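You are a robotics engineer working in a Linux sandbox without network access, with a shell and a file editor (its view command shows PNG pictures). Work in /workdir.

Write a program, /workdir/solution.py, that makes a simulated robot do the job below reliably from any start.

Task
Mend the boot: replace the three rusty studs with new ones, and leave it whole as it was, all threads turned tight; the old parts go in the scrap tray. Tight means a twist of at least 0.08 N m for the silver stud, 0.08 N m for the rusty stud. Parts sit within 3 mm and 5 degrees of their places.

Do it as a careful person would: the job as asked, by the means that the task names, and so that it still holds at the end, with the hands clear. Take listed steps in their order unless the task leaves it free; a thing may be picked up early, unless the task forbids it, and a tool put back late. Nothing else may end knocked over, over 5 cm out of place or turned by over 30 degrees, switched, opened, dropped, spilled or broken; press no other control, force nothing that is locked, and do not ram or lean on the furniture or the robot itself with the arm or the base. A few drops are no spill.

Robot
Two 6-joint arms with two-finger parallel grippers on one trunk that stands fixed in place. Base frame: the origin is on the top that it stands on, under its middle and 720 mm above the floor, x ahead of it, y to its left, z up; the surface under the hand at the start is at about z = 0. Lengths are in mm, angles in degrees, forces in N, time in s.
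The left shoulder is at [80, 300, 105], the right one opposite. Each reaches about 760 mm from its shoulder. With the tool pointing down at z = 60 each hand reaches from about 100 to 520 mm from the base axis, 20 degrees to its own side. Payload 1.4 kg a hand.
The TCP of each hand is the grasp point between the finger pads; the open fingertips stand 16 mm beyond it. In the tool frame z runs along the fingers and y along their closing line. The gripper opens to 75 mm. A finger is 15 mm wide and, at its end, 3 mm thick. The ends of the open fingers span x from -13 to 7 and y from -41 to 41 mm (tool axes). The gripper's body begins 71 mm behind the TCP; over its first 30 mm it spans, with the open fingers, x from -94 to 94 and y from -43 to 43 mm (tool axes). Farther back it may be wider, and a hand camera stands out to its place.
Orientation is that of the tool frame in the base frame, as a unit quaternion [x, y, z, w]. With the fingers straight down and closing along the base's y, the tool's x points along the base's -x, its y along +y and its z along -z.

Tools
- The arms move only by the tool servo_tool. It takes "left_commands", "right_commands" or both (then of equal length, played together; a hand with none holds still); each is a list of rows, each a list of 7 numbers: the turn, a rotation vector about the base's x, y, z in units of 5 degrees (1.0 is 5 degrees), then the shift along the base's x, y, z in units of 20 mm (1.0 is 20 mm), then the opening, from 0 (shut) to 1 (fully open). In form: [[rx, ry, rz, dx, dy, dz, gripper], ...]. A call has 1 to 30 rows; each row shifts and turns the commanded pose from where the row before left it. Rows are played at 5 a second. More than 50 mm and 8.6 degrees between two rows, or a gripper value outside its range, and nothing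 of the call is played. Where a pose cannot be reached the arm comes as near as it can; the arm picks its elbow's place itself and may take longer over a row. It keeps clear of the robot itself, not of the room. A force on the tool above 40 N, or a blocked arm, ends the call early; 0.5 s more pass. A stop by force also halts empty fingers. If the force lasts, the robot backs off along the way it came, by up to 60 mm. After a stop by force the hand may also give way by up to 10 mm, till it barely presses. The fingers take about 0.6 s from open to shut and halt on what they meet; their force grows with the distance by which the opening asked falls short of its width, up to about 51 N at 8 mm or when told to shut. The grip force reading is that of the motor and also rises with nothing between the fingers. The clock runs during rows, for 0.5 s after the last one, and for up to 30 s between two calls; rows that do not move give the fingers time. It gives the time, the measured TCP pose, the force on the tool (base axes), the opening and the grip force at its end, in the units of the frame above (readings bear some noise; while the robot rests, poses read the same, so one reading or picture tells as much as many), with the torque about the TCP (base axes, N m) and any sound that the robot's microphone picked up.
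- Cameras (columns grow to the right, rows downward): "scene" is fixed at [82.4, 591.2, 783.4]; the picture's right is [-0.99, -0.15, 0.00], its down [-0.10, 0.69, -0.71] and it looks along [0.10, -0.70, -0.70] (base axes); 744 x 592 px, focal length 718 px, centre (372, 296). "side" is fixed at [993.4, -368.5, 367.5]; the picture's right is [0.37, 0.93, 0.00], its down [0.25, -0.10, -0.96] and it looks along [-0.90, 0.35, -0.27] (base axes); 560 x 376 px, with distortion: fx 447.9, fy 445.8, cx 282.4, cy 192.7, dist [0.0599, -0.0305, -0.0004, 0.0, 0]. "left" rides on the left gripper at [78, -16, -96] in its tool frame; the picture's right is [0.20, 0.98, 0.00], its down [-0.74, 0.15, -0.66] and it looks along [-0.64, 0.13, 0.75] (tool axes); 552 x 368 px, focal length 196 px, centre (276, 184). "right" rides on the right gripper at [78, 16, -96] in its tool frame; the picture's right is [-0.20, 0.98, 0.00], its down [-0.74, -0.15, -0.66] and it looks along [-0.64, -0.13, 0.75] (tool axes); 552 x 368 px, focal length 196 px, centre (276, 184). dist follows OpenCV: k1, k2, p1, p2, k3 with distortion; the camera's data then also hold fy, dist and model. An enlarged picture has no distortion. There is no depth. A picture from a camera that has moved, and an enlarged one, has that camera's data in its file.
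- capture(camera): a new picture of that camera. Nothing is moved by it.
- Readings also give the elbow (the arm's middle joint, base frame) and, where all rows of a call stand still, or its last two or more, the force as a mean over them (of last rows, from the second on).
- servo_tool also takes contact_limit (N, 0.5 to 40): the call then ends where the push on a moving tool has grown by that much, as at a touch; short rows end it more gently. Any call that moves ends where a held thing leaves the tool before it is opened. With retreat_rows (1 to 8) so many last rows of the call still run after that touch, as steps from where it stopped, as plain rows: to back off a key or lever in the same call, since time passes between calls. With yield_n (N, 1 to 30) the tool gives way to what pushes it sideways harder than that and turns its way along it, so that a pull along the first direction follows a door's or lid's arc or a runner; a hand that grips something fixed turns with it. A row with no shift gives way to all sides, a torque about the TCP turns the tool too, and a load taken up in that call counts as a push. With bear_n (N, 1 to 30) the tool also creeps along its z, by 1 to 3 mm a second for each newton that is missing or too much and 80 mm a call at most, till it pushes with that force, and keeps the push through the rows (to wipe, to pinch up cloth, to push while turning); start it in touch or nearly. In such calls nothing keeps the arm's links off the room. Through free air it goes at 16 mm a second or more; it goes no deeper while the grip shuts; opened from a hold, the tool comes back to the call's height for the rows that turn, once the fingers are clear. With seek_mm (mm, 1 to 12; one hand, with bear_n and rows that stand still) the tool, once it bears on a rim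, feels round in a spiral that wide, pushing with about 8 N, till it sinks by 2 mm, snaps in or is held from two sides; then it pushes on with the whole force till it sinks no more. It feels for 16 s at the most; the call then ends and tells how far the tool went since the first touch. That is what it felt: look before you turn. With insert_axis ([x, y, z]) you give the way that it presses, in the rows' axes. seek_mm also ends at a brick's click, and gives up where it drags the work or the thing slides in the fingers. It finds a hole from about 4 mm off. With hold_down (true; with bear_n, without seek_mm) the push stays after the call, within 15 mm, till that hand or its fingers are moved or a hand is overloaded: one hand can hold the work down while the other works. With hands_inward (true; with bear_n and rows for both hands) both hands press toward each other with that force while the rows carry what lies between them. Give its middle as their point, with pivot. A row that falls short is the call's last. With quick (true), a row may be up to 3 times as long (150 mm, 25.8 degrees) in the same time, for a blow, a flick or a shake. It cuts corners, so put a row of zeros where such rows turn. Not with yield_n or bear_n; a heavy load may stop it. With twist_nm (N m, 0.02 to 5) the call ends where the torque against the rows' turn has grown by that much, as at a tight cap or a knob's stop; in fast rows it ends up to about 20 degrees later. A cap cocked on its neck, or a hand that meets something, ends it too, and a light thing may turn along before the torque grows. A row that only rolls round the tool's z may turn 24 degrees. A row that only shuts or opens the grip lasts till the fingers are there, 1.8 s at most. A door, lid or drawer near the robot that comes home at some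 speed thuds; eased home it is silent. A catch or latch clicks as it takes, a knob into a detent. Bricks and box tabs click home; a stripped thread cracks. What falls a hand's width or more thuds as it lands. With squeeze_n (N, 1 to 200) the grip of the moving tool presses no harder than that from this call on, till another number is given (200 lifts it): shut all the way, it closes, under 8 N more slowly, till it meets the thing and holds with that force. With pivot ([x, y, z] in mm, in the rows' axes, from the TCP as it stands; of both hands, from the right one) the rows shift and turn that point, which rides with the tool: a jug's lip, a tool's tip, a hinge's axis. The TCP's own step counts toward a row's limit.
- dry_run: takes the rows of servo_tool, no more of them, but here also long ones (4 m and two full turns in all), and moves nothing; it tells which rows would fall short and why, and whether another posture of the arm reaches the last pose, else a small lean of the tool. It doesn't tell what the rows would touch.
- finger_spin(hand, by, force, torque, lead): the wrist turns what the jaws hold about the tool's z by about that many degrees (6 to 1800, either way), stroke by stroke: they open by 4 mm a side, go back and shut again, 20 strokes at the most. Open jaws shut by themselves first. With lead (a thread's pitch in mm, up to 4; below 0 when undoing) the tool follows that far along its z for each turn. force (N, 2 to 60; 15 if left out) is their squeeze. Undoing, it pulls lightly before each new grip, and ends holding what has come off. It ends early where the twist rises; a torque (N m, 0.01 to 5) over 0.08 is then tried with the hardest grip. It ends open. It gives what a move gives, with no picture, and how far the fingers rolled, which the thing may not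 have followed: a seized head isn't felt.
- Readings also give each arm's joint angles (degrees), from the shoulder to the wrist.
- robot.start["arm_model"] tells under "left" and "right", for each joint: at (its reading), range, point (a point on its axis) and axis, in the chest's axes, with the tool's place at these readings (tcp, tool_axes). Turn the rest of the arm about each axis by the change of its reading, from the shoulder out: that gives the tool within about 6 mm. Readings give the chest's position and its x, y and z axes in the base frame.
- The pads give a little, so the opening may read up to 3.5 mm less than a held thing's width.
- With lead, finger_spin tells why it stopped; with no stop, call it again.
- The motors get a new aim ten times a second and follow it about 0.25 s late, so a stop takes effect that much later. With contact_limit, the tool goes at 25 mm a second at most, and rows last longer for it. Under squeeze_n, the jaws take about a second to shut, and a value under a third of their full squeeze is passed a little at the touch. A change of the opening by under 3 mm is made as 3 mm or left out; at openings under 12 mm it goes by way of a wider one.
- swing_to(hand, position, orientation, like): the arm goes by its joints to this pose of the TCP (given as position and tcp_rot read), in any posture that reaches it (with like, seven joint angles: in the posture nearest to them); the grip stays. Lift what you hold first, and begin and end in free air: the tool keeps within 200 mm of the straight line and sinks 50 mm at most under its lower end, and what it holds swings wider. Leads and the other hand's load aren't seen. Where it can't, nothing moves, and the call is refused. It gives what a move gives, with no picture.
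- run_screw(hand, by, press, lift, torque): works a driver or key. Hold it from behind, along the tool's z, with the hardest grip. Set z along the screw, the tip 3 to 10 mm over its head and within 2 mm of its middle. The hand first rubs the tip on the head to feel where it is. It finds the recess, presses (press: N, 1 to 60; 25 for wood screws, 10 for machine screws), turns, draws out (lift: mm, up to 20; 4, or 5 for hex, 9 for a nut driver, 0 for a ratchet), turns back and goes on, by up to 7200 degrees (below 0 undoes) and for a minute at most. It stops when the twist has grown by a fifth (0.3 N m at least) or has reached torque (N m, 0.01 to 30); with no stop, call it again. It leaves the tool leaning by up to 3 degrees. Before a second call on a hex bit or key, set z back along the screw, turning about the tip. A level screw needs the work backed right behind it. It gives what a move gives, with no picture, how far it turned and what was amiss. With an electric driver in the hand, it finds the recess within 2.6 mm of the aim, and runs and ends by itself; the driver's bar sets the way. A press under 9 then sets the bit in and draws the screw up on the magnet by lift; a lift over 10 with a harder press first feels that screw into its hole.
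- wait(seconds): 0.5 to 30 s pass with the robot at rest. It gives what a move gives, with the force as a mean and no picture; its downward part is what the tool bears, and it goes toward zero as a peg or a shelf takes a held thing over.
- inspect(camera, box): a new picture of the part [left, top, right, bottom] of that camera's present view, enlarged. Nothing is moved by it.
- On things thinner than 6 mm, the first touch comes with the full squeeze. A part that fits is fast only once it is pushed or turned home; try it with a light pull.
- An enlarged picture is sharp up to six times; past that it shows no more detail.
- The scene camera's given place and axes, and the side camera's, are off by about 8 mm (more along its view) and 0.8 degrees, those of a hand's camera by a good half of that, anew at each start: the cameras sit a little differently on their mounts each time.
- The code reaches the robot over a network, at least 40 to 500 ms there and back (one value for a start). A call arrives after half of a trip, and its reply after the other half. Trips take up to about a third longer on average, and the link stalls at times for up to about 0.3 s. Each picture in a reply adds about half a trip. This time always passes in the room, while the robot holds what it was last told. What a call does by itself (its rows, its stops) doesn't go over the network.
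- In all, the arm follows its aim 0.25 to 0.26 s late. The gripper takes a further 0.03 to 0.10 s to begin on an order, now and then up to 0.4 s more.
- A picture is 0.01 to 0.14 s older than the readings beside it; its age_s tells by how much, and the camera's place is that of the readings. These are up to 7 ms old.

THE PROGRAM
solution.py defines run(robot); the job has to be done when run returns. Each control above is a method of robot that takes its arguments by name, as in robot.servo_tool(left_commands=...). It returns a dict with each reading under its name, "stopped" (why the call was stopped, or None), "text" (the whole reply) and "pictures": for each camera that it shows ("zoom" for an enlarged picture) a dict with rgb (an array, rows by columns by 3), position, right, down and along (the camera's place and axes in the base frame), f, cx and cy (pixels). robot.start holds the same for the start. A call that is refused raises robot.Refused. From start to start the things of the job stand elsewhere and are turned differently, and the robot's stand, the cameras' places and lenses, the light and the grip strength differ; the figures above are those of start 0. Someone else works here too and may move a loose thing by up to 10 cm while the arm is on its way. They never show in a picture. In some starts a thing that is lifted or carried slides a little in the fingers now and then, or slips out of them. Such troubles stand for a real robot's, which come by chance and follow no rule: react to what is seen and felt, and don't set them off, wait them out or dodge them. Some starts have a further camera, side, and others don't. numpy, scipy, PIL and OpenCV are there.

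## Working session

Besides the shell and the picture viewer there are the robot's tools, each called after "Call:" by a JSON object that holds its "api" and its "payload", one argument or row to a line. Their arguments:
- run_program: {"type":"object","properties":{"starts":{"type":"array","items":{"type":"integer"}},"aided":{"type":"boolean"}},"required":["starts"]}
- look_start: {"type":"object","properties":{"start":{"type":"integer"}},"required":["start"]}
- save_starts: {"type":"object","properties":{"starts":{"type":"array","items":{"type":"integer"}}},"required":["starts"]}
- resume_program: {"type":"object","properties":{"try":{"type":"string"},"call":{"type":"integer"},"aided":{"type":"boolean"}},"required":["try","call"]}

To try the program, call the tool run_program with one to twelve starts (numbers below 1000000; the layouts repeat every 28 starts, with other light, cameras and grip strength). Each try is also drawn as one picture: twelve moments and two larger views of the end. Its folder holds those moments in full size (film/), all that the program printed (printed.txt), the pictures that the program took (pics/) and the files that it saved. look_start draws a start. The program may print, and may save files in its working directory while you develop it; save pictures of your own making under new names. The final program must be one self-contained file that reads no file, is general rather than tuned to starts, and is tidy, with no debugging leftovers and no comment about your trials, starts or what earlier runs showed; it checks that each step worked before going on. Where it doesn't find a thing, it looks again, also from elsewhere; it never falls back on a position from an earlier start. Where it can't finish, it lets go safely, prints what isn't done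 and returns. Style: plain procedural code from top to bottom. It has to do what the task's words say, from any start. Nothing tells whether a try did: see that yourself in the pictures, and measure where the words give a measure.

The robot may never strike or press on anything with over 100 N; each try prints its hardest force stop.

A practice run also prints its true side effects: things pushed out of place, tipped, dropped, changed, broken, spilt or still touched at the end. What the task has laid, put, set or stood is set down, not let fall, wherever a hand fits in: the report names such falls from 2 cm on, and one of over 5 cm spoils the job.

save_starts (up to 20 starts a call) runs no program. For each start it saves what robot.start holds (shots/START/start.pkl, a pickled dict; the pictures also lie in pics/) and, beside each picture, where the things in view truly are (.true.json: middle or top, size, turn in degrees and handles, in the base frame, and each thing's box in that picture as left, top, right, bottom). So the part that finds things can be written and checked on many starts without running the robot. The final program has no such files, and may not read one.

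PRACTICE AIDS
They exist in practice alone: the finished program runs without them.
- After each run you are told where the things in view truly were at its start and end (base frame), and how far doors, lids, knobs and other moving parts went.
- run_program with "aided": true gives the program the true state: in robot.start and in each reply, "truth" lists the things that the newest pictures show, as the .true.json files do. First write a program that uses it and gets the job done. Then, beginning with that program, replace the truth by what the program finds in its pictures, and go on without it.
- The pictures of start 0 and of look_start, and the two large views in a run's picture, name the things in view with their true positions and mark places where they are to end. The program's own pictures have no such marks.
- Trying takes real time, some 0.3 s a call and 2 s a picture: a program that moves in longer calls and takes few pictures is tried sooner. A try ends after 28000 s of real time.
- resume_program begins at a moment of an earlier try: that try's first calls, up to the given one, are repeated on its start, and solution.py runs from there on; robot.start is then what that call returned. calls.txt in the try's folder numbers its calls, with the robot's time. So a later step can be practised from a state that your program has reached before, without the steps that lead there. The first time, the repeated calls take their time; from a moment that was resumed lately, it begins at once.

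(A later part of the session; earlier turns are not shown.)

```bash
cd /workdir; ls; wc -l src/*.py dev/*.py
```

```text
__pycache__
dev
geo.py
mont.py
pics
runs
shots
solution.py
src
start0
tab.py
   258 src/a_arm.py
   198 src/b_edges.py
    90 src/c_models.py
   173 src/d_sight.py
   114 src/e_ways.py
   171 src/f_finding.py
   142 src/g_turning.py
   268 src/h_carrying.py
   101 src/i_job.py
    55 dev/ctl.py
    25 dev/e1.py
    19 dev/e10.py
    15 dev/e11.py
    36 dev/e12.py
    35 dev/e13.py
    28 dev/e14.py
    25 dev/e15.py
    26 dev/e2.py
    31 dev/e3.py
    17 dev/e4.py
    19 dev/e5.py
    21 dev/e6.py
    17 dev/e7.py
    37 dev/e8.py
    12 dev/e9.py
    34 dev/g.py
     8 dev/h.py
   118 dev/lib.py
    16 dev/sheet.py
    16 dev/t1.py
    48 dev/t10.py
    56 dev/t11.py
    17 dev/t12.py
    19 dev/t13.py
    14 dev/t14.py
    18 dev/t15.py
    35 dev/t16.py
    13 dev/t17.py
    18 dev/t18.py
    12 dev/t19.py
    85 dev/t2.py
    28 dev/t20.py
    15 dev/t21.py
    19 dev/t22.py
    36 dev/t3.py
    11 dev/t4.py
    17 dev/t5.py
    16 dev/t6.py
    30 dev/t7.py
    30 dev/t8.py
     8 dev/t9.py
   191 dev/vis.py
    16 dev/x_exp.py
    41 dev/z_dev.py
  2918 total
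```

```bash
cd /workdir; cat src/a_arm.py src/b_edges.py
```

```text
import cv2
import numpy as np
from scipy.spatial.transform import Rotation

STATE = {}
ARM = {'left': {'slots': np.arange(12)}, 'right': {'slots': np.arange(12, 24)}}


class Trouble(Exception):
    """A step didn't work and has to be begun again."""


# ---------------------------------------------------------------- geometry

UP = np.array([0.0, 0.0, 1.0])
DOWN = np.diag([-1.0, 1.0, -1.0])


def unit(v):
    v = np.asarray(v, float)
    return v / (np.linalg.norm(v) + 1e-12)


def rot(degrees):
    """Rotation matrix of a rotation vector."""
    return cv2.Rodrigues(np.radians(np.asarray(degrees, float)))[0]


def rotvec(R):
    return Rotation.from_matrix(R).as_rotvec(degrees=True)


def spin(yaw):
    return rot([0, 0, yaw])


def facing(yaw, lean=0.0):
    """Tool axes with the camera looking toward yaw, and the fingers leaning that way from straight down."""
    return spin(yaw) @ rot([0, -lean, 0]) @ DOWN


def heading(v):
    return float(np.degrees(np.arctan2(v[1], v[0])))


def wrap(angle, period=360):
    return (angle + period / 2) % period - period / 2


def turn_onto(a, b):
    """The least rotation that takes the direction a to b."""
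    axis = np.cross(unit(a), unit(b))
    return rot(unit(axis) * np.degrees(np.arctan2(np.linalg.norm(axis), unit(a) @ unit(b))))


# ---------------------------------------------------------------- arms

JOINTS = [0, 1, 3, 4, 5, 6]
PLAY = np.array([0.28, 0.65, 0.6, 0.58, 0.47, 0.4])     # degrees by which friction makes each joint trail its aim


def call(name, **arguments):
    try:
        reply = getattr(STATE['robot'], name)(**arguments)
    except STATE['robot'].Refused as refusal:
        raise Trouble(f'{name} was refused: {refusal}') from None
    if 'time' in reply:
        STATE['reading'] = reply
    return reply


def reading(hand, name):
    return STATE['reading'][f'{hand}_{name}']


def read_pose(hand):
    return np.array(reading(hand, 'position')), Rotation.from_quat(reading(hand, 'tcp_rot')).as_matrix()


def set_up_arm(hand):
    start = STATE['reading']
    model = {key: np.array(value, float) for key, value in start['arm_model'][hand].items()}
    ARM[hand].update(model=model, chest=np.array(start['chest position']), limits=model['range'][JOINTS],
                     aim=read_pose(hand), sag=np.zeros(6), opening=1.0,
                     offsets=np.zeros(6), shift=np.zeros(3), twist=np.eye(3), held=None, parked=False)
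    ARM[hand]['sighted at'] = joints(hand)


def forward(hand, q):
    """Tool pose and Jacobian (per degree) at the joint angles q."""
    model = ARM[hand]['model']
    R, t, axes, points = np.eye(3), ARM[hand]['chest'], np.zeros((6, 3)), np.zeros((6, 3))
    for i, j in enumerate(JOINTS):
        axes[i], points[i] = R @ unit(model['axis'][j]), R @ model['point'][j] + t
        T = rot(axes[i] * (q[i] - model['at'][j]))
        R, t = T @ R, T @ (t - points[i]) + points[i]
    p = R @ model['tcp'] + t
    return p, R @ model['tool_axes'].T, np.vstack([np.radians(np.cross(axes, p - points)).T, axes.T])


def inverse(hand, p, R, q):
    """Joint angles near q for a tool pose; NaN where there are none."""
    q = np.array(q, float)
    for _ in range(30):
        p_now, R_now, J = forward(hand, q)
        error = np.r_[p - p_now, rotvec(R @ R_now.T)]
        if np.abs(error).max() < 0.01:
            return q
        step = np.linalg.solve(J.T @ J + 1e-4 * np.eye(6), J.T @ error)
        q += step * min(1.0, 25 / np.abs(step).max())
    return np.full(6, np.nan)


def joints(hand):
    q = np.array(reading(hand, 'joint angles'))[JOINTS]
    fine = inverse(hand, *read_pose(hand), q)
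    return fine if np.abs(fine - q).max() < 1 else q


def tool(hand, q=None):
    """Where the tool is believed to be truly: the readings with the corrections found by sight."""
    arm = ARM[hand]
    p, R, _ = forward(hand, (joints(hand) if q is None else q) + arm['offsets'])
    return p + arm['shift'], arm['twist'] @ R


def solve(hand, p, R, near=None):
    """Joint readings at which the tool truly has this pose."""
    arm = ARM[hand]
    if near is None:
        turn = bearing(hand, p + R @ [-44, 0, -170])
        pitch, swing, roll = Rotation.from_matrix(spin(-turn) @ R @ DOWN).as_euler('YXZ', degrees=True)
        mirror = arm['model']['axis'][0][2]
        near = [mirror * turn, 10, 105, 65 + pitch, 90 - mirror * swing, -mirror * roll]
    return inverse(hand, p - arm['shift'], arm['twist'].T @ R, np.array(near) + arm['offsets']) - arm['offsets']


def leaning(hand, p, R, near=None):
    """Joint readings for a pose, with the tool leaning outward by as little as the wrist needs."""
    limits, lean = ARM[hand]['limits'], 0.0
    while lean < 70:
        q = solve(hand, p, rot(spin(bearing(hand, p)) @ [0, -lean, 0]) @ R, near)
        excess = 10.0 if np.isnan(q).any() else q[3] - limits[3, 1] + 1.5
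        if excess < 0:
            return np.clip(q, limits[:, 0] + 1, limits[:, 1] - 1)
        lean += 0.5 * excess + 0.1
    raise Trouble('a place is out of reach')


def leeway(hand, q):
    """Degrees left to the nearest joint limit."""
    limits = ARM[hand]['limits']
    return -180.0 if np.isnan(q).any() else min((q - limits[:, 0]).min(), (limits[:, 1] - q).min())


def bearing(hand, p):
    return heading(p - ARM[hand]['model']['point'][0])


def send(hand, aims, rest=0, **options):
    """Plays the poses in aims as rows. Tells whether the twist that was watched for ended them."""
    arm = ARM[hand]
    aims = list(aims) + [aims[-1]] * rest
    for first in range(0, len(aims), 30):
        rows = []
        for p, R in aims[first:first + 30]:
            row = np.r_[rotvec(R @ arm['aim'][1].T) / 5, (p - arm['aim'][0]) / 20, arm['opening']]
            rows.append(np.round(row, 5).tolist())
            arm['aim'] = p, R
        reply = call('servo_tool', **{f'{hand}_commands': rows}, **options)
        if reply['stopped'] or 'now the measured' in reply['text']:
            arm['aim'] = read_pose(hand)
        if reply['stopped']:
            if 'twist_nm' in options and 'torque grew' in reply['stopped']:
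                return True
            raise Trouble(reply['stopped'])
    return False


def follow(hand, path, speed=30.0, rate=7.5, free=True, share=0.9, **options):
    """Takes the joints along a path, each led by its play so that friction doesn't bend the way."""
    arm, start = ARM[hand], joints(hand)
    limits = arm['limits']
    aims, before, lead = [arm['aim']], start, np.zeros(6)
    if rate > 8:
        options['quick'] = True
    for q in path:
        lead = np.where(np.abs(q - before) > 0.04, share * PLAY * np.sign(q - before), 0.7 * lead)
        p, R, _ = forward(hand, np.clip(q + lead + arm['sag'], limits[:, 0] + 0.2, limits[:, 1] - 0.2))
        p0, R0 = aims[-1]
        turn = rotvec(R @ R0.T)
        parts = int(max(np.linalg.norm(p - p0) / (speed + 12), np.linalg.norm(turn) / (rate + 3 if rate > 8 else 8.5))) + 1
        aims += [(p0 + (p - p0) * i / parts, rot(turn * i / parts) @ R0) for i in range(1, parts + 1)]
        before = q
    stopped = send(hand, aims[1:], **options)
    if free and not stopped:
        now = joints(hand)
        lag = inverse(hand, *arm['aim'], now) - now
        if not np.isnan(lag).any():
            moved = (np.abs(now - start) > 0.25) & (np.abs(lead) == share * PLAY)
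            arm['sag'] = np.clip(np.where(moved, 0.6 * arm['sag'] + 0.4 * (lag - lead / share), arm['sag']), lag - PLAY, lag + PLAY)
    return stopped


def line(hand, p, R, speed=30.0, rate=7.0, start=None):
    """Joint path for a straight way to a pose."""
    q = joints(hand) if start is None else start
    p0, R0 = tool(hand, q)
    turn = rotvec(R @ R0.T)
    count = int(max(np.linalg.norm(p - p0) / speed, np.linalg.norm(turn) / rate)) + 1
    path = []
    for i in range(1, count + 1):
        q = leaning(hand, p0 + (p - p0) * i / count, rot(turn * i / count) @ R0, q)
        path.append(q)
    return path


def move(hand, p, R, speed=30.0, rate=7.0, **options):
    follow(hand, line(hand, p, R, speed, rate), speed, rate, **options)


def between(hand, start, goal):
    """Joint path on which all joints move together."""
    poses = [forward(hand, start + (goal - start) * t) for t in np.linspace(0, 1, 21)]
    pace = max(max(np.linalg.norm(b[0] - a[0]) / 30, np.linalg.norm(rotvec(b[1] @ a[1].T)) / 12)
               for a, b in zip(poses, poses[1:]))
    return list(np.linspace(start, goal, int(20 * pace) + 2)[1:])


def settle(hand, p, R, point, within, tries):
    """Brings a point of the tool (tool axes) to p, with the tool about at R, by small steps of as few joints as will do."""
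    for _ in range(tries):
        q = joints(hand)
        p_now, R_now = tool(hand, q)
        error = np.r_[p - p_now - R_now @ point, rotvec(R @ R_now.T)]
        if np.linalg.norm(error[:3]) < within and np.linalg.norm(error[3:]) < 2.5:
            return
        J = forward(hand, q)[2]
        J[:3] += np.radians(np.cross(J[3:].T, R_now @ point)).T
        weight = np.array([1, 1, 1, 0.25, 0.25, 0.25])
        used = np.ones(6, bool)
        for _ in range(3):
            A = J * used * weight[:, None]
            step = np.linalg.solve(A.T @ A + 0.01 * np.eye(6), A.T @ (error * weight))
            used &= np.abs(step) > 0.07
        follow(hand, [q + 0.8 * step * used], share=0.7)


def open_to(hand, width):
    ARM[hand]['opening'] = min(1.0, width / 75)
    send(hand, [ARM[hand]['aim']], rest=1)


def shut(hand, squeeze):
    """Shuts the fingers and returns the width that they reach."""
    ARM[hand]['opening'] = 0.0
    send(hand, [ARM[hand]['aim']], rest=2, squeeze_n=squeeze)
    return reading(hand, 'grip_width')

# ---------------------------------------------------------------- fitting models to pictures
# A model is a function of the eye's place that gives the visible edges, as rows of point and tangent.


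def along_line(corners, step, closed=False, trim=0.0):
    """Evenly spaced edge rows along a polyline."""
    corners = np.asarray(corners, float)
    sides = np.diff(np.vstack([corners, corners[:1]]) if closed else corners, axis=0)
    lengths = np.linalg.norm(sides, axis=1)
    keep = lengths > 1e-6
    sides, lengths, corners = sides[keep], lengths[keep], corners[:len(keep)][keep]
    marks = np.r_[0, np.cumsum(lengths)]
    count = max(1, round((marks[-1] - 2 * trim) / step))
    s = trim + (np.arange(count) + 0.5) * (marks[-1] - 2 * trim) / count
    i = np.clip(np.searchsorted(marks, s) - 1, 0, len(lengths) - 1)
    tangents = sides[i] / lengths[i, None]
    return np.c_[corners[i] + tangents * (s - marks[i])[:, None], tangents]


def ring(centre, radius, count):
    a = np.arange(count) * 2 * np.pi / count
    outward = np.c_[np.cos(a), np.sin(a), np.zeros(count)]
    return np.c_[centre + radius * outward, np.cross(UP, outward)]


def outline(profile, eye, step):
    """Silhouette of a convex turned body with the profile (radius, height)."""
    view = unit(eye - UP * profile[:, 1].mean())
    across = unit(np.cross(view, [0.013, 0.007, 1]))
    a = (np.arange(48)[:, None] + 0.5) * np.pi / 24
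    normal = np.cos(a) * across + np.sin(a) * np.cross(view, across) + view * 0.8 * profile[:, 0].max() / np.linalg.norm(eye)
    radial = np.hypot(normal[:, :1], normal[:, 1:2]) + 1e-9
    k = np.argmax(radial * profile[:, 0] + normal[:, 2:] * profile[:, 1], axis=1)
    return along_line(np.c_[normal[:, :2] / radial * profile[k, :1], profile[k, 1]], step, True)


def unhidden(edges, eye, inside, depth=28.0):
    """The edges whose line of sight doesn't pass through the solid that inside tells."""
    rays = eye - edges[:, :3]
    rays /= np.linalg.norm(rays, axis=1)[:, None]
    samples = edges[:, None, :3] + np.geomspace(0.7, depth, 14)[:, None] * rays[:, None]
    return edges[~inside(samples).any(axis=1)]


def placed(edges, p, R):
    return np.c_[edges[:, :3] @ R.T + p, edges[:, 3:] @ R.T]


def project(picture, points):
    d = (np.asarray(points, float) - picture['eye']) @ picture['axes']
    return picture['centre'] + picture['f'] * d[..., :2] / np.maximum(d[..., 2:], 1.0)


def on_level(picture, pixels, z):
    """Where the rays through these pixels meet the height z."""
    pixels = np.asarray(pixels, float)
    rays = np.concatenate([(pixels - picture['centre']) / picture['f'], np.ones(pixels.shape[:-1] + (1,))], -1) @ picture['axes'].T
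    return picture['eye'] + rays * (z - picture['eye'][2]) / np.minimum(rays[..., 2:], -1e-3)


def in_view(picture, points, margin=3):
    """Which points show in the picture, clear of its border and of the hand."""
    height, width = picture['hidden'].shape
    u, v = np.moveaxis(project(picture, points), -1, 0)
    inside = (u > margin) & (u < width - margin) & (v > margin) & (v < height - margin)
    return inside & (picture['hidden'][np.clip(v, 0, height - 1).astype(int), np.clip(u, 0, width - 1).astype(int)] == 0)


def visible(picture, model, p, R):
    edges = placed(model((picture['eye'] - p) @ R), p, R)
    return edges[in_view(picture, edges[:, :3])]


def edge_normals(picture, edges):
    pixels = project(picture, edges[:, :3])
    tangents = project(picture, edges[:, :3] + 0.1 * edges[:, 3:]) - pixels
    tangents /= np.linalg.norm(tangents, axis=1)[:, None] + 1e-9
    return pixels, np.c_[-tangents[:, 1], tangents[:, 0]]


def contrast(picture, pixels, normals, blur=0.9):
    """Contrast across edges with these normals at the pixels (edges by samples by 2)."""
    key = ('gradient', round(blur, 1))
    if key not in picture:
        smooth = cv2.GaussianBlur(np.sqrt(picture['rgb'].astype(np.float32) + 6) * 10, (0, 0), key[1])
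        picture[key] = [cv2.Sobel(smooth, cv2.CV_32F, dx, 1 - dx, scale=0.125) for dx in (1, 0)]
    at = (pixels - 0.5).astype(np.float32)
    gx, gy = (cv2.remap(g, at, None, cv2.INTER_LINEAR) for g in picture[key])
    nx, ny = normals.astype(np.float32).T[:, :, None, None]
    across, along = gx * nx + gy * ny, gy * nx - gx * ny
    across, along = (np.sqrt(np.einsum('ijk,ijk->ij', g, g) / 3) for g in (across, along))
    return np.maximum(across - 0.7 * along, 0)


def match_edges(picture, edges, reach):
    """For each edge: its pixel, normal, distance to the best edge within reach and that edge's weight."""
    pixels, normals = edge_normals(picture, edges)
    s = np.arange(-reach, reach + 0.1, 0.5)
    g = contrast(picture, pixels[:, None] + s[:, None] * normals[:, None], normals)
    peak = np.zeros(g.shape, bool)
    peak[:, 1:-1] = (g[:, 1:-1] >= g[:, :-2]) & (g[:, 1:-1] > g[:, 2:])
    merit = peak * g / (g + 2.5) * np.exp(-0.5 * (s / (0.7 * reach)) ** 2)
    k, i = np.clip(merit.argmax(axis=1), 1, len(s) - 2), np.arange(len(edges))
    a, b, c = g[i, k - 1], g[i, k], g[i, k + 1]
    distance = s[k] + 0.5 * np.clip((a - c) / (2 * (a - 2 * b + c) - 1e-6), -1, 1)
    return pixels, normals, distance, np.where(merit.max(axis=1) > 0, b ** 2 / (b ** 2 + 1), 0)


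def fit(pictures, model, p, R, reaches, doubt=(30, 30, 30, 10, 10, 10), prior=None, axes=np.eye(3)):
    """Refines a model's pose. Returns it with the share of edges found and the information matrix."""
    p0, R0 = prior or (p, R)
    stiffness = np.asarray(doubt, float) ** -2
    for reach in reaches:
        rows = []
        for picture in pictures:
            edges = visible(picture, model, p, R)
            if len(edges) < 8:
                continue
            pixels, normals, distance, weight = match_edges(picture, edges, reach)
            depth = (edges[:, :3] - picture['eye']) @ picture['axes'][:, 2:]
            slope = np.c_[picture['f'] * normals, -(normals * (pixels - picture['centre'])).sum(axis=1)] @ picture['axes'].T / depth
            rows.append(np.c_[slope @ axes, np.radians(np.cross(edges[:, :3] - p, slope)) @ axes, distance, weight])
        if not rows:
            return p, R, 0.0, np.zeros((6, 6))
        rows = np.vstack(rows)
        J, distance, weight = rows[:, :6], rows[:, 6], rows[:, 7]
        back = np.r_[(p0 - p) @ axes, rotvec(R0 @ R.T) @ axes]
        step, scale = np.zeros(6), max(0.6, 0.3 * reach)
        for _ in range(5):
            w = weight / (1 + ((distance - J @ step) / scale) ** 2) ** 2 / (2 * scale) ** 2
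            information = J.T @ (J * w[:, None])
            step = np.linalg.solve(information + np.diag(stiffness), J.T @ (w * distance) + back * stiffness)
        p, R = p + axes @ step[:3], rot(axes @ step[3:]) @ R
    return p, R, float(np.mean(weight * np.exp(-0.5 * ((distance - J @ step) / 0.8) ** 2))), information


def grid(axes, spans, steps):
    ticks = [np.arange(-int(span / step), int(span / step) + 1) * step for span, step in zip(spans, steps)]
    return np.stack([t.ravel() for t in np.meshgrid(*ticks)], axis=1) @ np.asarray(axes)


def best_shift(picture, edges, shifts, blur):
    """The shift under which the edges meet most contrast, and its score."""
    if len(edges) < 8:
        return np.zeros(3), 0.0
    normals, scores = edge_normals(picture, edges)[1], []
    for part in np.array_split(shifts, len(shifts) // 4000 + 1):
        points = edges[:, None, :3] + part
        g = contrast(picture, project(picture, points), normals, blur) * blur
        scores.append(np.where(in_view(picture, points), g / (g + 2.5), 0.1).mean(axis=0))
    scores = np.concatenate(scores)
    return shifts[scores.argmax()], float(scores.max())



def top_view(picture, middle, span, step):
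    """The picture laid flat at the height of middle: the cells' places, their colours and whether they are seen."""
    x, y = np.meshgrid(*[np.arange(-span, span, step)] * 2)
    places = middle + np.dstack([x, y, 0 * x])
    rgb = cv2.GaussianBlur(picture['rgb'], (0, 0), max(0.3, 0.3 * step * picture['f'] / np.linalg.norm(picture['eye'] - middle)))
    return places, cv2.remap(rgb, (project(picture, places) - 0.5).astype(np.float32), None, cv2.INTER_LINEAR), in_view(picture, places)


def search(picture, model, middle, turns, span, step):
    """For each of the turns, the score and the place, level with middle, at which a model suits a picture best."""
    eye = picture['eye'] - middle
    figures = []
    for R in turns:
        edges = placed(model(eye @ R), 0, R)
        edges = edges[np.abs(edges[:, 2]) * span < 4 * step * eye[2]]
        a, b = (eye[:2] + (ends - eye)[:, :2] * eye[2] / (eye[2] - ends[:, 2:]) for ends in (edges[:, :3], edges[:, :3] + 0.1 * edges[:, 3:]))
        figures.append((np.rint(a / step).astype(int), 2 * np.arctan2(*(b - a).T)))
    half = max(np.abs(cells).max() for cells, _ in figures)
    places, colours, seen = top_view(picture, middle, span + half * step, step)
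    gx, gy = (cv2.Sobel(np.sqrt(colours.astype(np.float32) + 6) * 10, cv2.CV_32F, dx, 1 - dx, scale=0.125) for dx in (1, 0))
    field = np.dstack([(gx * gx - gy * gy).mean(axis=2), (2 * gx * gy).mean(axis=2)])
    size = np.linalg.norm(field, axis=2)
    sharp = cv2.morphologyEx(np.sqrt(size), cv2.MORPH_TOPHAT, np.ones((5, 5)))
    field = cv2.GaussianBlur(field * (seen * sharp / (sharp + 1.5) / (size + 1e-6))[..., None], (0, 0), 1.0)
    found = []
    for R, (cells, angles) in zip(turns, figures):
        kernel = np.zeros((2 * half + 1, 2 * half + 1, 2), np.float32)
        np.add.at(kernel, tuple(cells.T[::-1] + half), np.c_[np.cos(angles), -np.sin(angles)] / len(cells))
        _, score, _, (x, y) = cv2.minMaxLoc(cv2.matchTemplate(field, kernel, cv2.TM_CCORR))
        found.append((score, places[y + half, x + half], R))
    return sorted(found, key=lambda pose: -pose[0])


def locate(picture, model, middle, turns, span, step, doubt, heights=(0,), count=4):
    """Searches a picture for a model and fits it. Returns its pose and the share of all its edges that are found."""
    best = middle, turns[0], 0.0
    for height in heights:
        for _, p, R in search(picture, model, middle + UP * height, turns, span, step)[:count]:
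            p, R, quality, _ = fit([picture], model, p, R, [8, 6, 4, 3, 2, 2], doubt)
            quality *= np.sqrt(in_view(picture, placed(model((picture['eye'] - p) @ R), p, R)[:, :3]).mean())
            best = max(best, (p, R, quality), key=lambda pose: pose[2])
    return best
```

```bash
cd /workdir; cat src/c_models.py src/d_sight.py
```

```text
# ---------------------------------------------------------------- shapes
# Stud axes: the origin is in the hexagon's middle, z runs to the dome and x to a corner.

HEX_RADIUS, HEX_HALF, TIP = 17 / np.sqrt(3), 4.5, 10.5
DOME = np.array([[7.95, 4.5], [6.1, 11.0], [5.8, 11.9], [4.95, 12.75], [3.6, 13.45], [1.9, 13.9], [0.0, 14.05]])
CORNERS = [spin(a) @ [HEX_RADIUS, 0, -HEX_HALF] for a in range(0, 361, 60)]
FLATS = np.array([spin(a)[:, 0] for a in (30, 90, 150)])
HEX_EDGES = np.vstack([along_line(ends, 1.5, trim=0.6) for a, b in zip(CORNERS, CORNERS[1:])
                       for ends in ([a, b], [a + 2 * HEX_HALF * UP, b + 2 * HEX_HALF * UP], [a, a + 2 * HEX_HALF * UP])])
STUD_HULL = np.vstack([ring(UP * z, radius, 16)[:, :3] for radius, z in ((2.5, -TIP), (HEX_RADIUS, -HEX_HALF), (HEX_RADIUS, HEX_HALF), DOME[2], DOME[5])])

# Boot axes: the origin is in the middle of the sole's face, x runs to the toe and z up.
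SOLE_HEIGHT, BOSS_RADIUS, BOSS_HEIGHT = 107.0, 10.75, 7.0
SEATS = np.array([[x, side * y, BOSS_HEIGHT] for x, y in ((-98.2, 21.4), (24.4, 29.85), (81.2, 25.9)) for side in (-1, 1)])
SOLE = np.array([[-131.9, 3.0], [-127.9, 19.5], [-117.6, 30.2], [-105, 33.6], [-93, 35.4], [-60, 34.5], [-30, 34.5], [-21, 35.2],
                 [0, 39.5], [25, 45.35], [59, 46.7], [81, 43.75], [100, 37.2], [111.5, 30.3], [127.3, 14.0], [131.9, 3.0]])
SOLE_RIM = np.c_[np.vstack([SOLE * [1, -1], SOLE[::-1]]), np.zeros(2 * len(SOLE))]
STRIPE = [[-70.2, -4.75, 1.1], [103.8, -4.75, 1.1], [103.8, 4.75, 1.1], [-70.2, 4.75, 1.1]]
BOOT_EDGES = np.vstack([along_line(SOLE_RIM, 3, True), along_line(SOLE_RIM - 5.8 * UP, 3, True), along_line(STRIPE, 2.5, True)]
                       + [ring(seat - UP * drop, BOSS_RADIUS, 30) for seat in SEATS for drop in (0, BOSS_HEIGHT)])

# Board, tray and cup: the origin is in the middle of the top face or rim.
BOARD_HEIGHT, BOARD_HALF, RACK_HEIGHT, RACK_HALF, RACK_MIDDLE = 8.0, np.array([100, 110]), 10.0, np.array([75, 16]), np.array([0, -72])
TRAY_DEPTH, TRAY_HALF = 18.0, np.array([75, 55])
CUP_HEIGHT, CUP_RADIUS = 95.0, 38.0


def in_stud(points):
    radius, z = np.hypot(points[..., 0], points[..., 1]), points[..., 2]
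    hexagon = (np.abs(points @ FLATS.T).max(axis=-1) < 8.42) & (np.abs(z) < HEX_HALF - 0.08)
    dome = (z > 0) & (radius < np.interp(z, DOME[:, 1], DOME[:, 0]) - 0.25)
    return hexagon | dome | ((z > 0.1 - TIP) & (z < 0) & (radius < 2.3))


def stud_model(eye):
    shank = np.array([[2.5, -HEX_HALF], [2.5, -TIP]])
    return unhidden(np.vstack([HEX_EDGES, outline(DOME, eye, 1.5), outline(shank, eye, 1.2)]), eye, in_stud)


def boot_model(eye):
    """The sole with its bosses, and the domes of the studs that are known to sit tight."""
    seated = SEATS[[state in ('rusty', 'silver', 'unknown') for state in STATE['seats']]]

    def inside(points):
        solid = (points[..., 2] < -0.05) & (np.abs(points[..., 1]) < np.interp(points[..., 0], *SOLE.T, left=-1, right=-1) - 0.1)
        for seat, state in zip(SEATS, STATE['seats']):
            top = -0.05 if state == 'empty' else 15
            solid |= (np.hypot(points[..., 0] - seat[0], points[..., 1] - seat[1]) < BOSS_RADIUS - 0.15 - 0.25 * np.maximum(points[..., 2] - seat[2], 0)) & (points[..., 2] < seat[2] + top)
        return solid

    domes = [placed(outline(DOME, eye - seat, 1.5), seat, np.eye(3)) for seat in seated + HEX_HALF * UP]
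    return unhidden(np.vstack([BOOT_EDGES] + domes), eye, inside, 40)


def box_edges(eye, middle, half, top, bottom, trim=2.0):
    """The top edges of an upright box, and its bottom edges on the sides that face the eye."""
    corners = middle + half * np.array([[-1, -1], [1, -1], [1, 1], [-1, 1], [-1, -1]])
    upper = np.vstack([along_line(np.c_[[a, b], [top, top]], 3, trim=trim) for a, b in zip(corners, corners[1:])])
    facing = (np.cross(upper[:, 3:], UP) * (eye - upper[:, :3])).sum(axis=1) > 0.15 * abs(eye[2])
    return np.vstack([upper, placed(upper[facing], UP * (bottom - top), np.eye(3))])


def board_model(eye):
    holes = [ring(np.r_[RACK_MIDDLE + [x, 0], RACK_HEIGHT], 3, 12) for x in (-50, 0, 50)]
    return np.vstack([box_edges(eye, 0, BOARD_HALF, 0, -BOARD_HEIGHT), box_edges(eye, RACK_MIDDLE, RACK_HALF, RACK_HEIGHT, 0)] + holes)


def tray_model(eye):
    return box_edges(eye, 0, TRAY_HALF, 0, -TRAY_DEPTH - 4, 12)


def cup_model(eye):
    return np.vstack([ring(np.zeros(3), CUP_RADIUS - wall, 60) for wall in (0, 3)])


def finger_edges(width):
    lines = np.array([[[6, 3.0, 15], [6, 7.7, -11]], [[6, 7.7, -11], [6, 12.2, -22]], [[6, 0.5, 16], [6, 2.6, 16]],
                      [[5, 0, 16], [-5, 0, 16]], [[-7, 0, 14.9], [-30.6, 0.8, -12]]]) + [0, width / 2, 0]
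    return np.vstack([along_line(ends * [1, side, 1], 1.0) for ends in lines for side in (-1, 1)])


def hand_solids(width):
    """Convex parts that cover the fingers and the gripper's front, in tool axes."""
    tip = [(6.5, 16.5, 3.3), (-7, 16.5, 3.3), (6.5, -11, 8.2), (-31, -11, 8.2)]
    root = [(6.5, -11, 8.2), (-31, -11, 8.2), (8, -70, 36), (-56, -40, 20), (-95, -60, 25)]
    fingers = [np.array([[x, side * (width / 2 + y), z] for x, z, thick in part for y in (0, thick)])
               for part in (tip, root) for side in (-1, 1)]
    return fingers + [np.array([[x, y, z] for x in (-95, 9) for y in (-50, 50) for z in (-66, -100)])]


# ---------------------------------------------------------------- the hand cameras


def as_picture(data):
    return dict(rgb=data['rgb'], f=data['f'], centre=np.array([data['cx'], data['cy']]), eye=np.array(data['position']),
                axes=np.column_stack([data['right'], data['down'], data['along']]), hidden=np.zeros(data['rgb'].shape[:2], np.uint8))


def shoot(camera, box=None):
    if box is None:
        return as_picture(call('capture', camera=camera)['pictures'][camera])
    return as_picture(call('inspect', camera=camera, box=[int(round(side)) for side in box])['pictures']['zoom'])


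def zoom_box(hand, point, zoom):
    """The part of a hand's view that shows a point (tool axes) enlarged."""
    camera = ARM[hand]['camera']
    half = camera['size'] / 2 / zoom
    middle = np.clip(project(camera, point), half, camera['size'] - half)
    return np.r_[middle - half, middle + half]


def calibrate_camera(hand):
    """Finds the hand camera's true place on the gripper from the open fingers."""
    p, R = read_pose(hand)
    whole = as_picture(STATE['robot'].start['pictures'][hand])
    camera = ARM[hand]['camera'] = dict(f=whole['f'], centre=whole['centre'], size=np.array(whole['hidden'].shape[::-1]))
    edges = finger_edges(reading(hand, 'grip_width'))
    picture = shoot(hand, np.r_[whole['centre'] - [90, 79], whole['centre'] + [94, 44]])
    step = max(0.5, 156 / picture['f'])
    shifts = grid(picture['axes'].T, [17, 17, 28], [step, step, 2.5])
    shift, _ = best_shift(picture, placed(edges[::2], p, R), shifts, 1.2)
    p, R, quality, _ = fit([picture], lambda eye: edges, p + shift, R, [5, 3, 2, 2], (12, 12, 12, 0.4, 0.4, 0.4), (p, R))
    camera.update(eye=(picture['eye'] - p) @ R, axes=R.T @ picture['axes'])
    return quality


def put_camera(hand, picture):
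    """Sets a hand's picture at the place where that hand is believed to be."""
    p, R = tool(hand)
    camera = ARM[hand]['camera']
    picture.update(eye=p + R @ camera['eye'], axes=R @ camera['axes'])
    return p, R


def look(hand, at=None, zoom=3.0):
    """A picture from a hand, whole or enlarged about the point at, with the hand itself masked."""
    p, R = tool(hand)
    picture = shoot(hand, None if at is None else zoom_box(hand, (at - p) @ R, zoom))
    put_camera(hand, picture)
    solids = [solid @ R.T + p for solid in hand_solids(reading(hand, 'grip_width') + 1)]
    for solid in solids:
        cv2.fillConvexPoly(picture['hidden'], cv2.convexHull(np.round(project(picture, solid)).astype(np.int32)), 1)
    picture['hidden'] = cv2.dilate(picture['hidden'], np.ones((3, 3)))
    return picture


def tints(rgb):
    """How much redder than green, and how much greener than blue, colours are."""
    red, green, blue = np.moveaxis(np.log(np.asarray(rgb, np.float32) + 8), -1, 0)
    return red - green, green - blue


def is_rust(rgb):
    red, yellow = tints(rgb)
    return (red > 0.42) & (yellow > 0.15)


def is_green(rgb):
    red, yellow = tints(rgb)
    return (red < -0.22) & (yellow > 0.12)


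def is_wood(rgb):
    red, yellow = tints(rgb)
    return (red > 0.08) & (red < 0.45) & (yellow > 0.18)


def colour_at(picture, p, radius):
    """The middling colour of what a picture shows round a point."""
    offsets = grid(picture['axes'].T[:2], [radius, radius], [radius / 3] * 2)
    pixels = np.clip(project(picture, p + offsets).astype(int), 0, np.array(picture['hidden'].shape[::-1]) - 1)
    return np.median(picture['rgb'][pixels[:, 1], pixels[:, 0]], axis=0)


def only_near(picture, colour):
    """The picture with everything masked that isn't near this colour."""
    if colour is None:
        return picture
    patches = cv2.morphologyEx(colour(cv2.blur(picture['rgb'], (3, 3))).astype(np.uint8), cv2.MORPH_OPEN, np.ones((3, 3)))
    return dict(picture, hidden=picture['hidden'] | (1 - cv2.dilate(patches, np.ones((19, 19)))))


# ---------------------------------------------------------------- keeping track of the boot, the board and the arms' errors

BOOT = dict(name='boot', model=boot_model, height=SOLE_HEIGHT, colour=None, slots=np.arange(24, 27))
BOARD = dict(name='board', model=board_model, height=BOARD_HEIGHT, colour=is_wood, slots=np.arange(27, 30))
TRAY = dict(name='scrap tray', model=tray_model, height=BOARD_HEIGHT + 4 + TRAY_DEPTH, colour=is_green)
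FIRST_SPREAD = np.diag(np.r_[([1.5] * 6 + [5] * 3 + [1] * 3) * 2, [25, 25, 2] * 2] ** 2)


def learn(hand, thing, p, R, information):
    """Shares the difference between a thing's believed and seen pose between it and the arm's errors (a Kalman step)."""
    arm, q = ARM[hand], joints(hand)
    moved = np.abs(q - arm['sighted at']).max()
    strayed = max(0.0, np.linalg.norm((p - thing['p'])[:2]) - 12)
    own, spread = np.r_[arm['slots'], thing['slots']], STATE['spread']
    spread[own, own] += np.r_[[0] * 6, [0.5 + 0.01 * moved] * 3, [0.25 + 0.005 * moved] * 3, [0.5 + strayed] * 2, 0.25 + strayed / 3] ** 2
    lever = np.eye(6)
    lever[:3, 3:] = np.radians(np.cross(np.eye(3), thing['p'] - tool(hand, q)[0])).T
    H = np.zeros((6, len(spread)))
    H[:, own] = np.c_[-lever @ np.c_[forward(hand, q)[2], np.eye(6)], np.eye(6)[:, [0, 1, 5]]]
    spread = STATE['spread'] = np.linalg.inv(np.linalg.inv(spread) + H.T @ information @ H)
    step = spread @ H.T @ information @ np.r_[p - thing['p'], rotvec(R @ thing['R'].T)]
    arm['sighted at'] = q
    for other in ARM.values():
        offsets, shift, twist = np.split(step[other['slots']], [6, 9])
        other.update(offsets=other['offsets'] + offsets, shift=other['shift'] + shift, twist=rot(twist) @ other['twist'])
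    for other in (BOOT, BOARD):
        if 'p' in other:
            x, y, yaw = step[other['slots']]
            other.update(p=other['p'] + [x, y, 0], R=spin(yaw) @ other['R'])


def refind(picture, thing):
    """Fits a thing to a picture, searching ever more widely round its believed pose."""
    model, p, R = thing['model'], thing['p'], thing['R']
    edges = visible(picture, model, p, R)
    if len(edges) < 50:
        return p, R, 0.0, None
    fits = [fit([picture], model, p, R, [8, 6, 4, 3, 2, 2], (15, 15, 15, 3, 3, 5))]
    if fits[-1][2] < 0.6:
        shift, _ = best_shift(picture, edges[::3], grid(np.eye(3), [24, 24, 18], [2, 2, 3]), 2.5)
        fits.append(fit([picture], model, p + shift, R, [12, 10, 8, 6, 4, 3, 2, 2], (15, 15, 15, 3, 3, 5)))
    if fits[-1][2] < 0.6:
        turns = [spin(yaw) @ R for yaw in range(-44, 45, 4)]
        p, R, _ = locate(only_near(picture, thing['colour']), model, p, turns, 130, 2.5, (20, 20, 10, 2, 2, 10), (-14, 0, 14), 2)
        if len(visible(picture, model, p, R)) > 0.6 * len(edges):
            fits.append(fit([picture], model, p, R, [4, 3, 2, 2], (15, 15, 15, 3, 3, 5)))
    return max(fits, key=lambda result: result[2])


def sight(hand, thing, picture):
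    """Corrects the believed poses of a hand and of the boot or board by a picture. Tells whether that thing is in it."""
    p, R, quality, information = refind(picture, thing)
    if quality < 0.48 or R[2, 2] < 0.99:
        return False
    for _ in range(2):
        p_old, R_old = tool(hand)
        learn(hand, thing, p, R, information)
        p_new, R_new = put_camera(hand, picture)
        p, R = p_new + R_new @ R_old.T @ (p - p_old), R_new @ R_old.T @ R
        if np.linalg.norm(p_new - p_old) < 2:
            break
    return True


def spot_tray(picture):
    """Sets the tray's pose from a picture, if it shows there."""
    turns = [spin(yaw) for yaw in range(0, 180, 4)]
    p, R, quality = locate(only_near(picture, is_green), tray_model, np.r_[TRAY['p'][:2], TRAY['height']], turns, 140, 2.5, (20, 20, 3, 2, 2, 10))
    if quality > 0.5:
        TRAY.update(p=p, R=spin(heading(R[:, 0])))
    return quality > 0.5


def spot_cup(picture):
    """Notes a cup that a picture shows within the right arm's reach."""
    middle = np.r_[picture['eye'][:2], CUP_HEIGHT]
    p, _, quality = locate(picture, cup_model, middle, [np.eye(3)], 330, 2.5, (20, 20, 6, 2, 2, 1), (-8, 0, 8))
    if quality > 0.6:
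        STATE['cups'] = [cup for cup in STATE['cups'] if np.linalg.norm(cup - p) > 2 * CUP_RADIUS] + [p]
```

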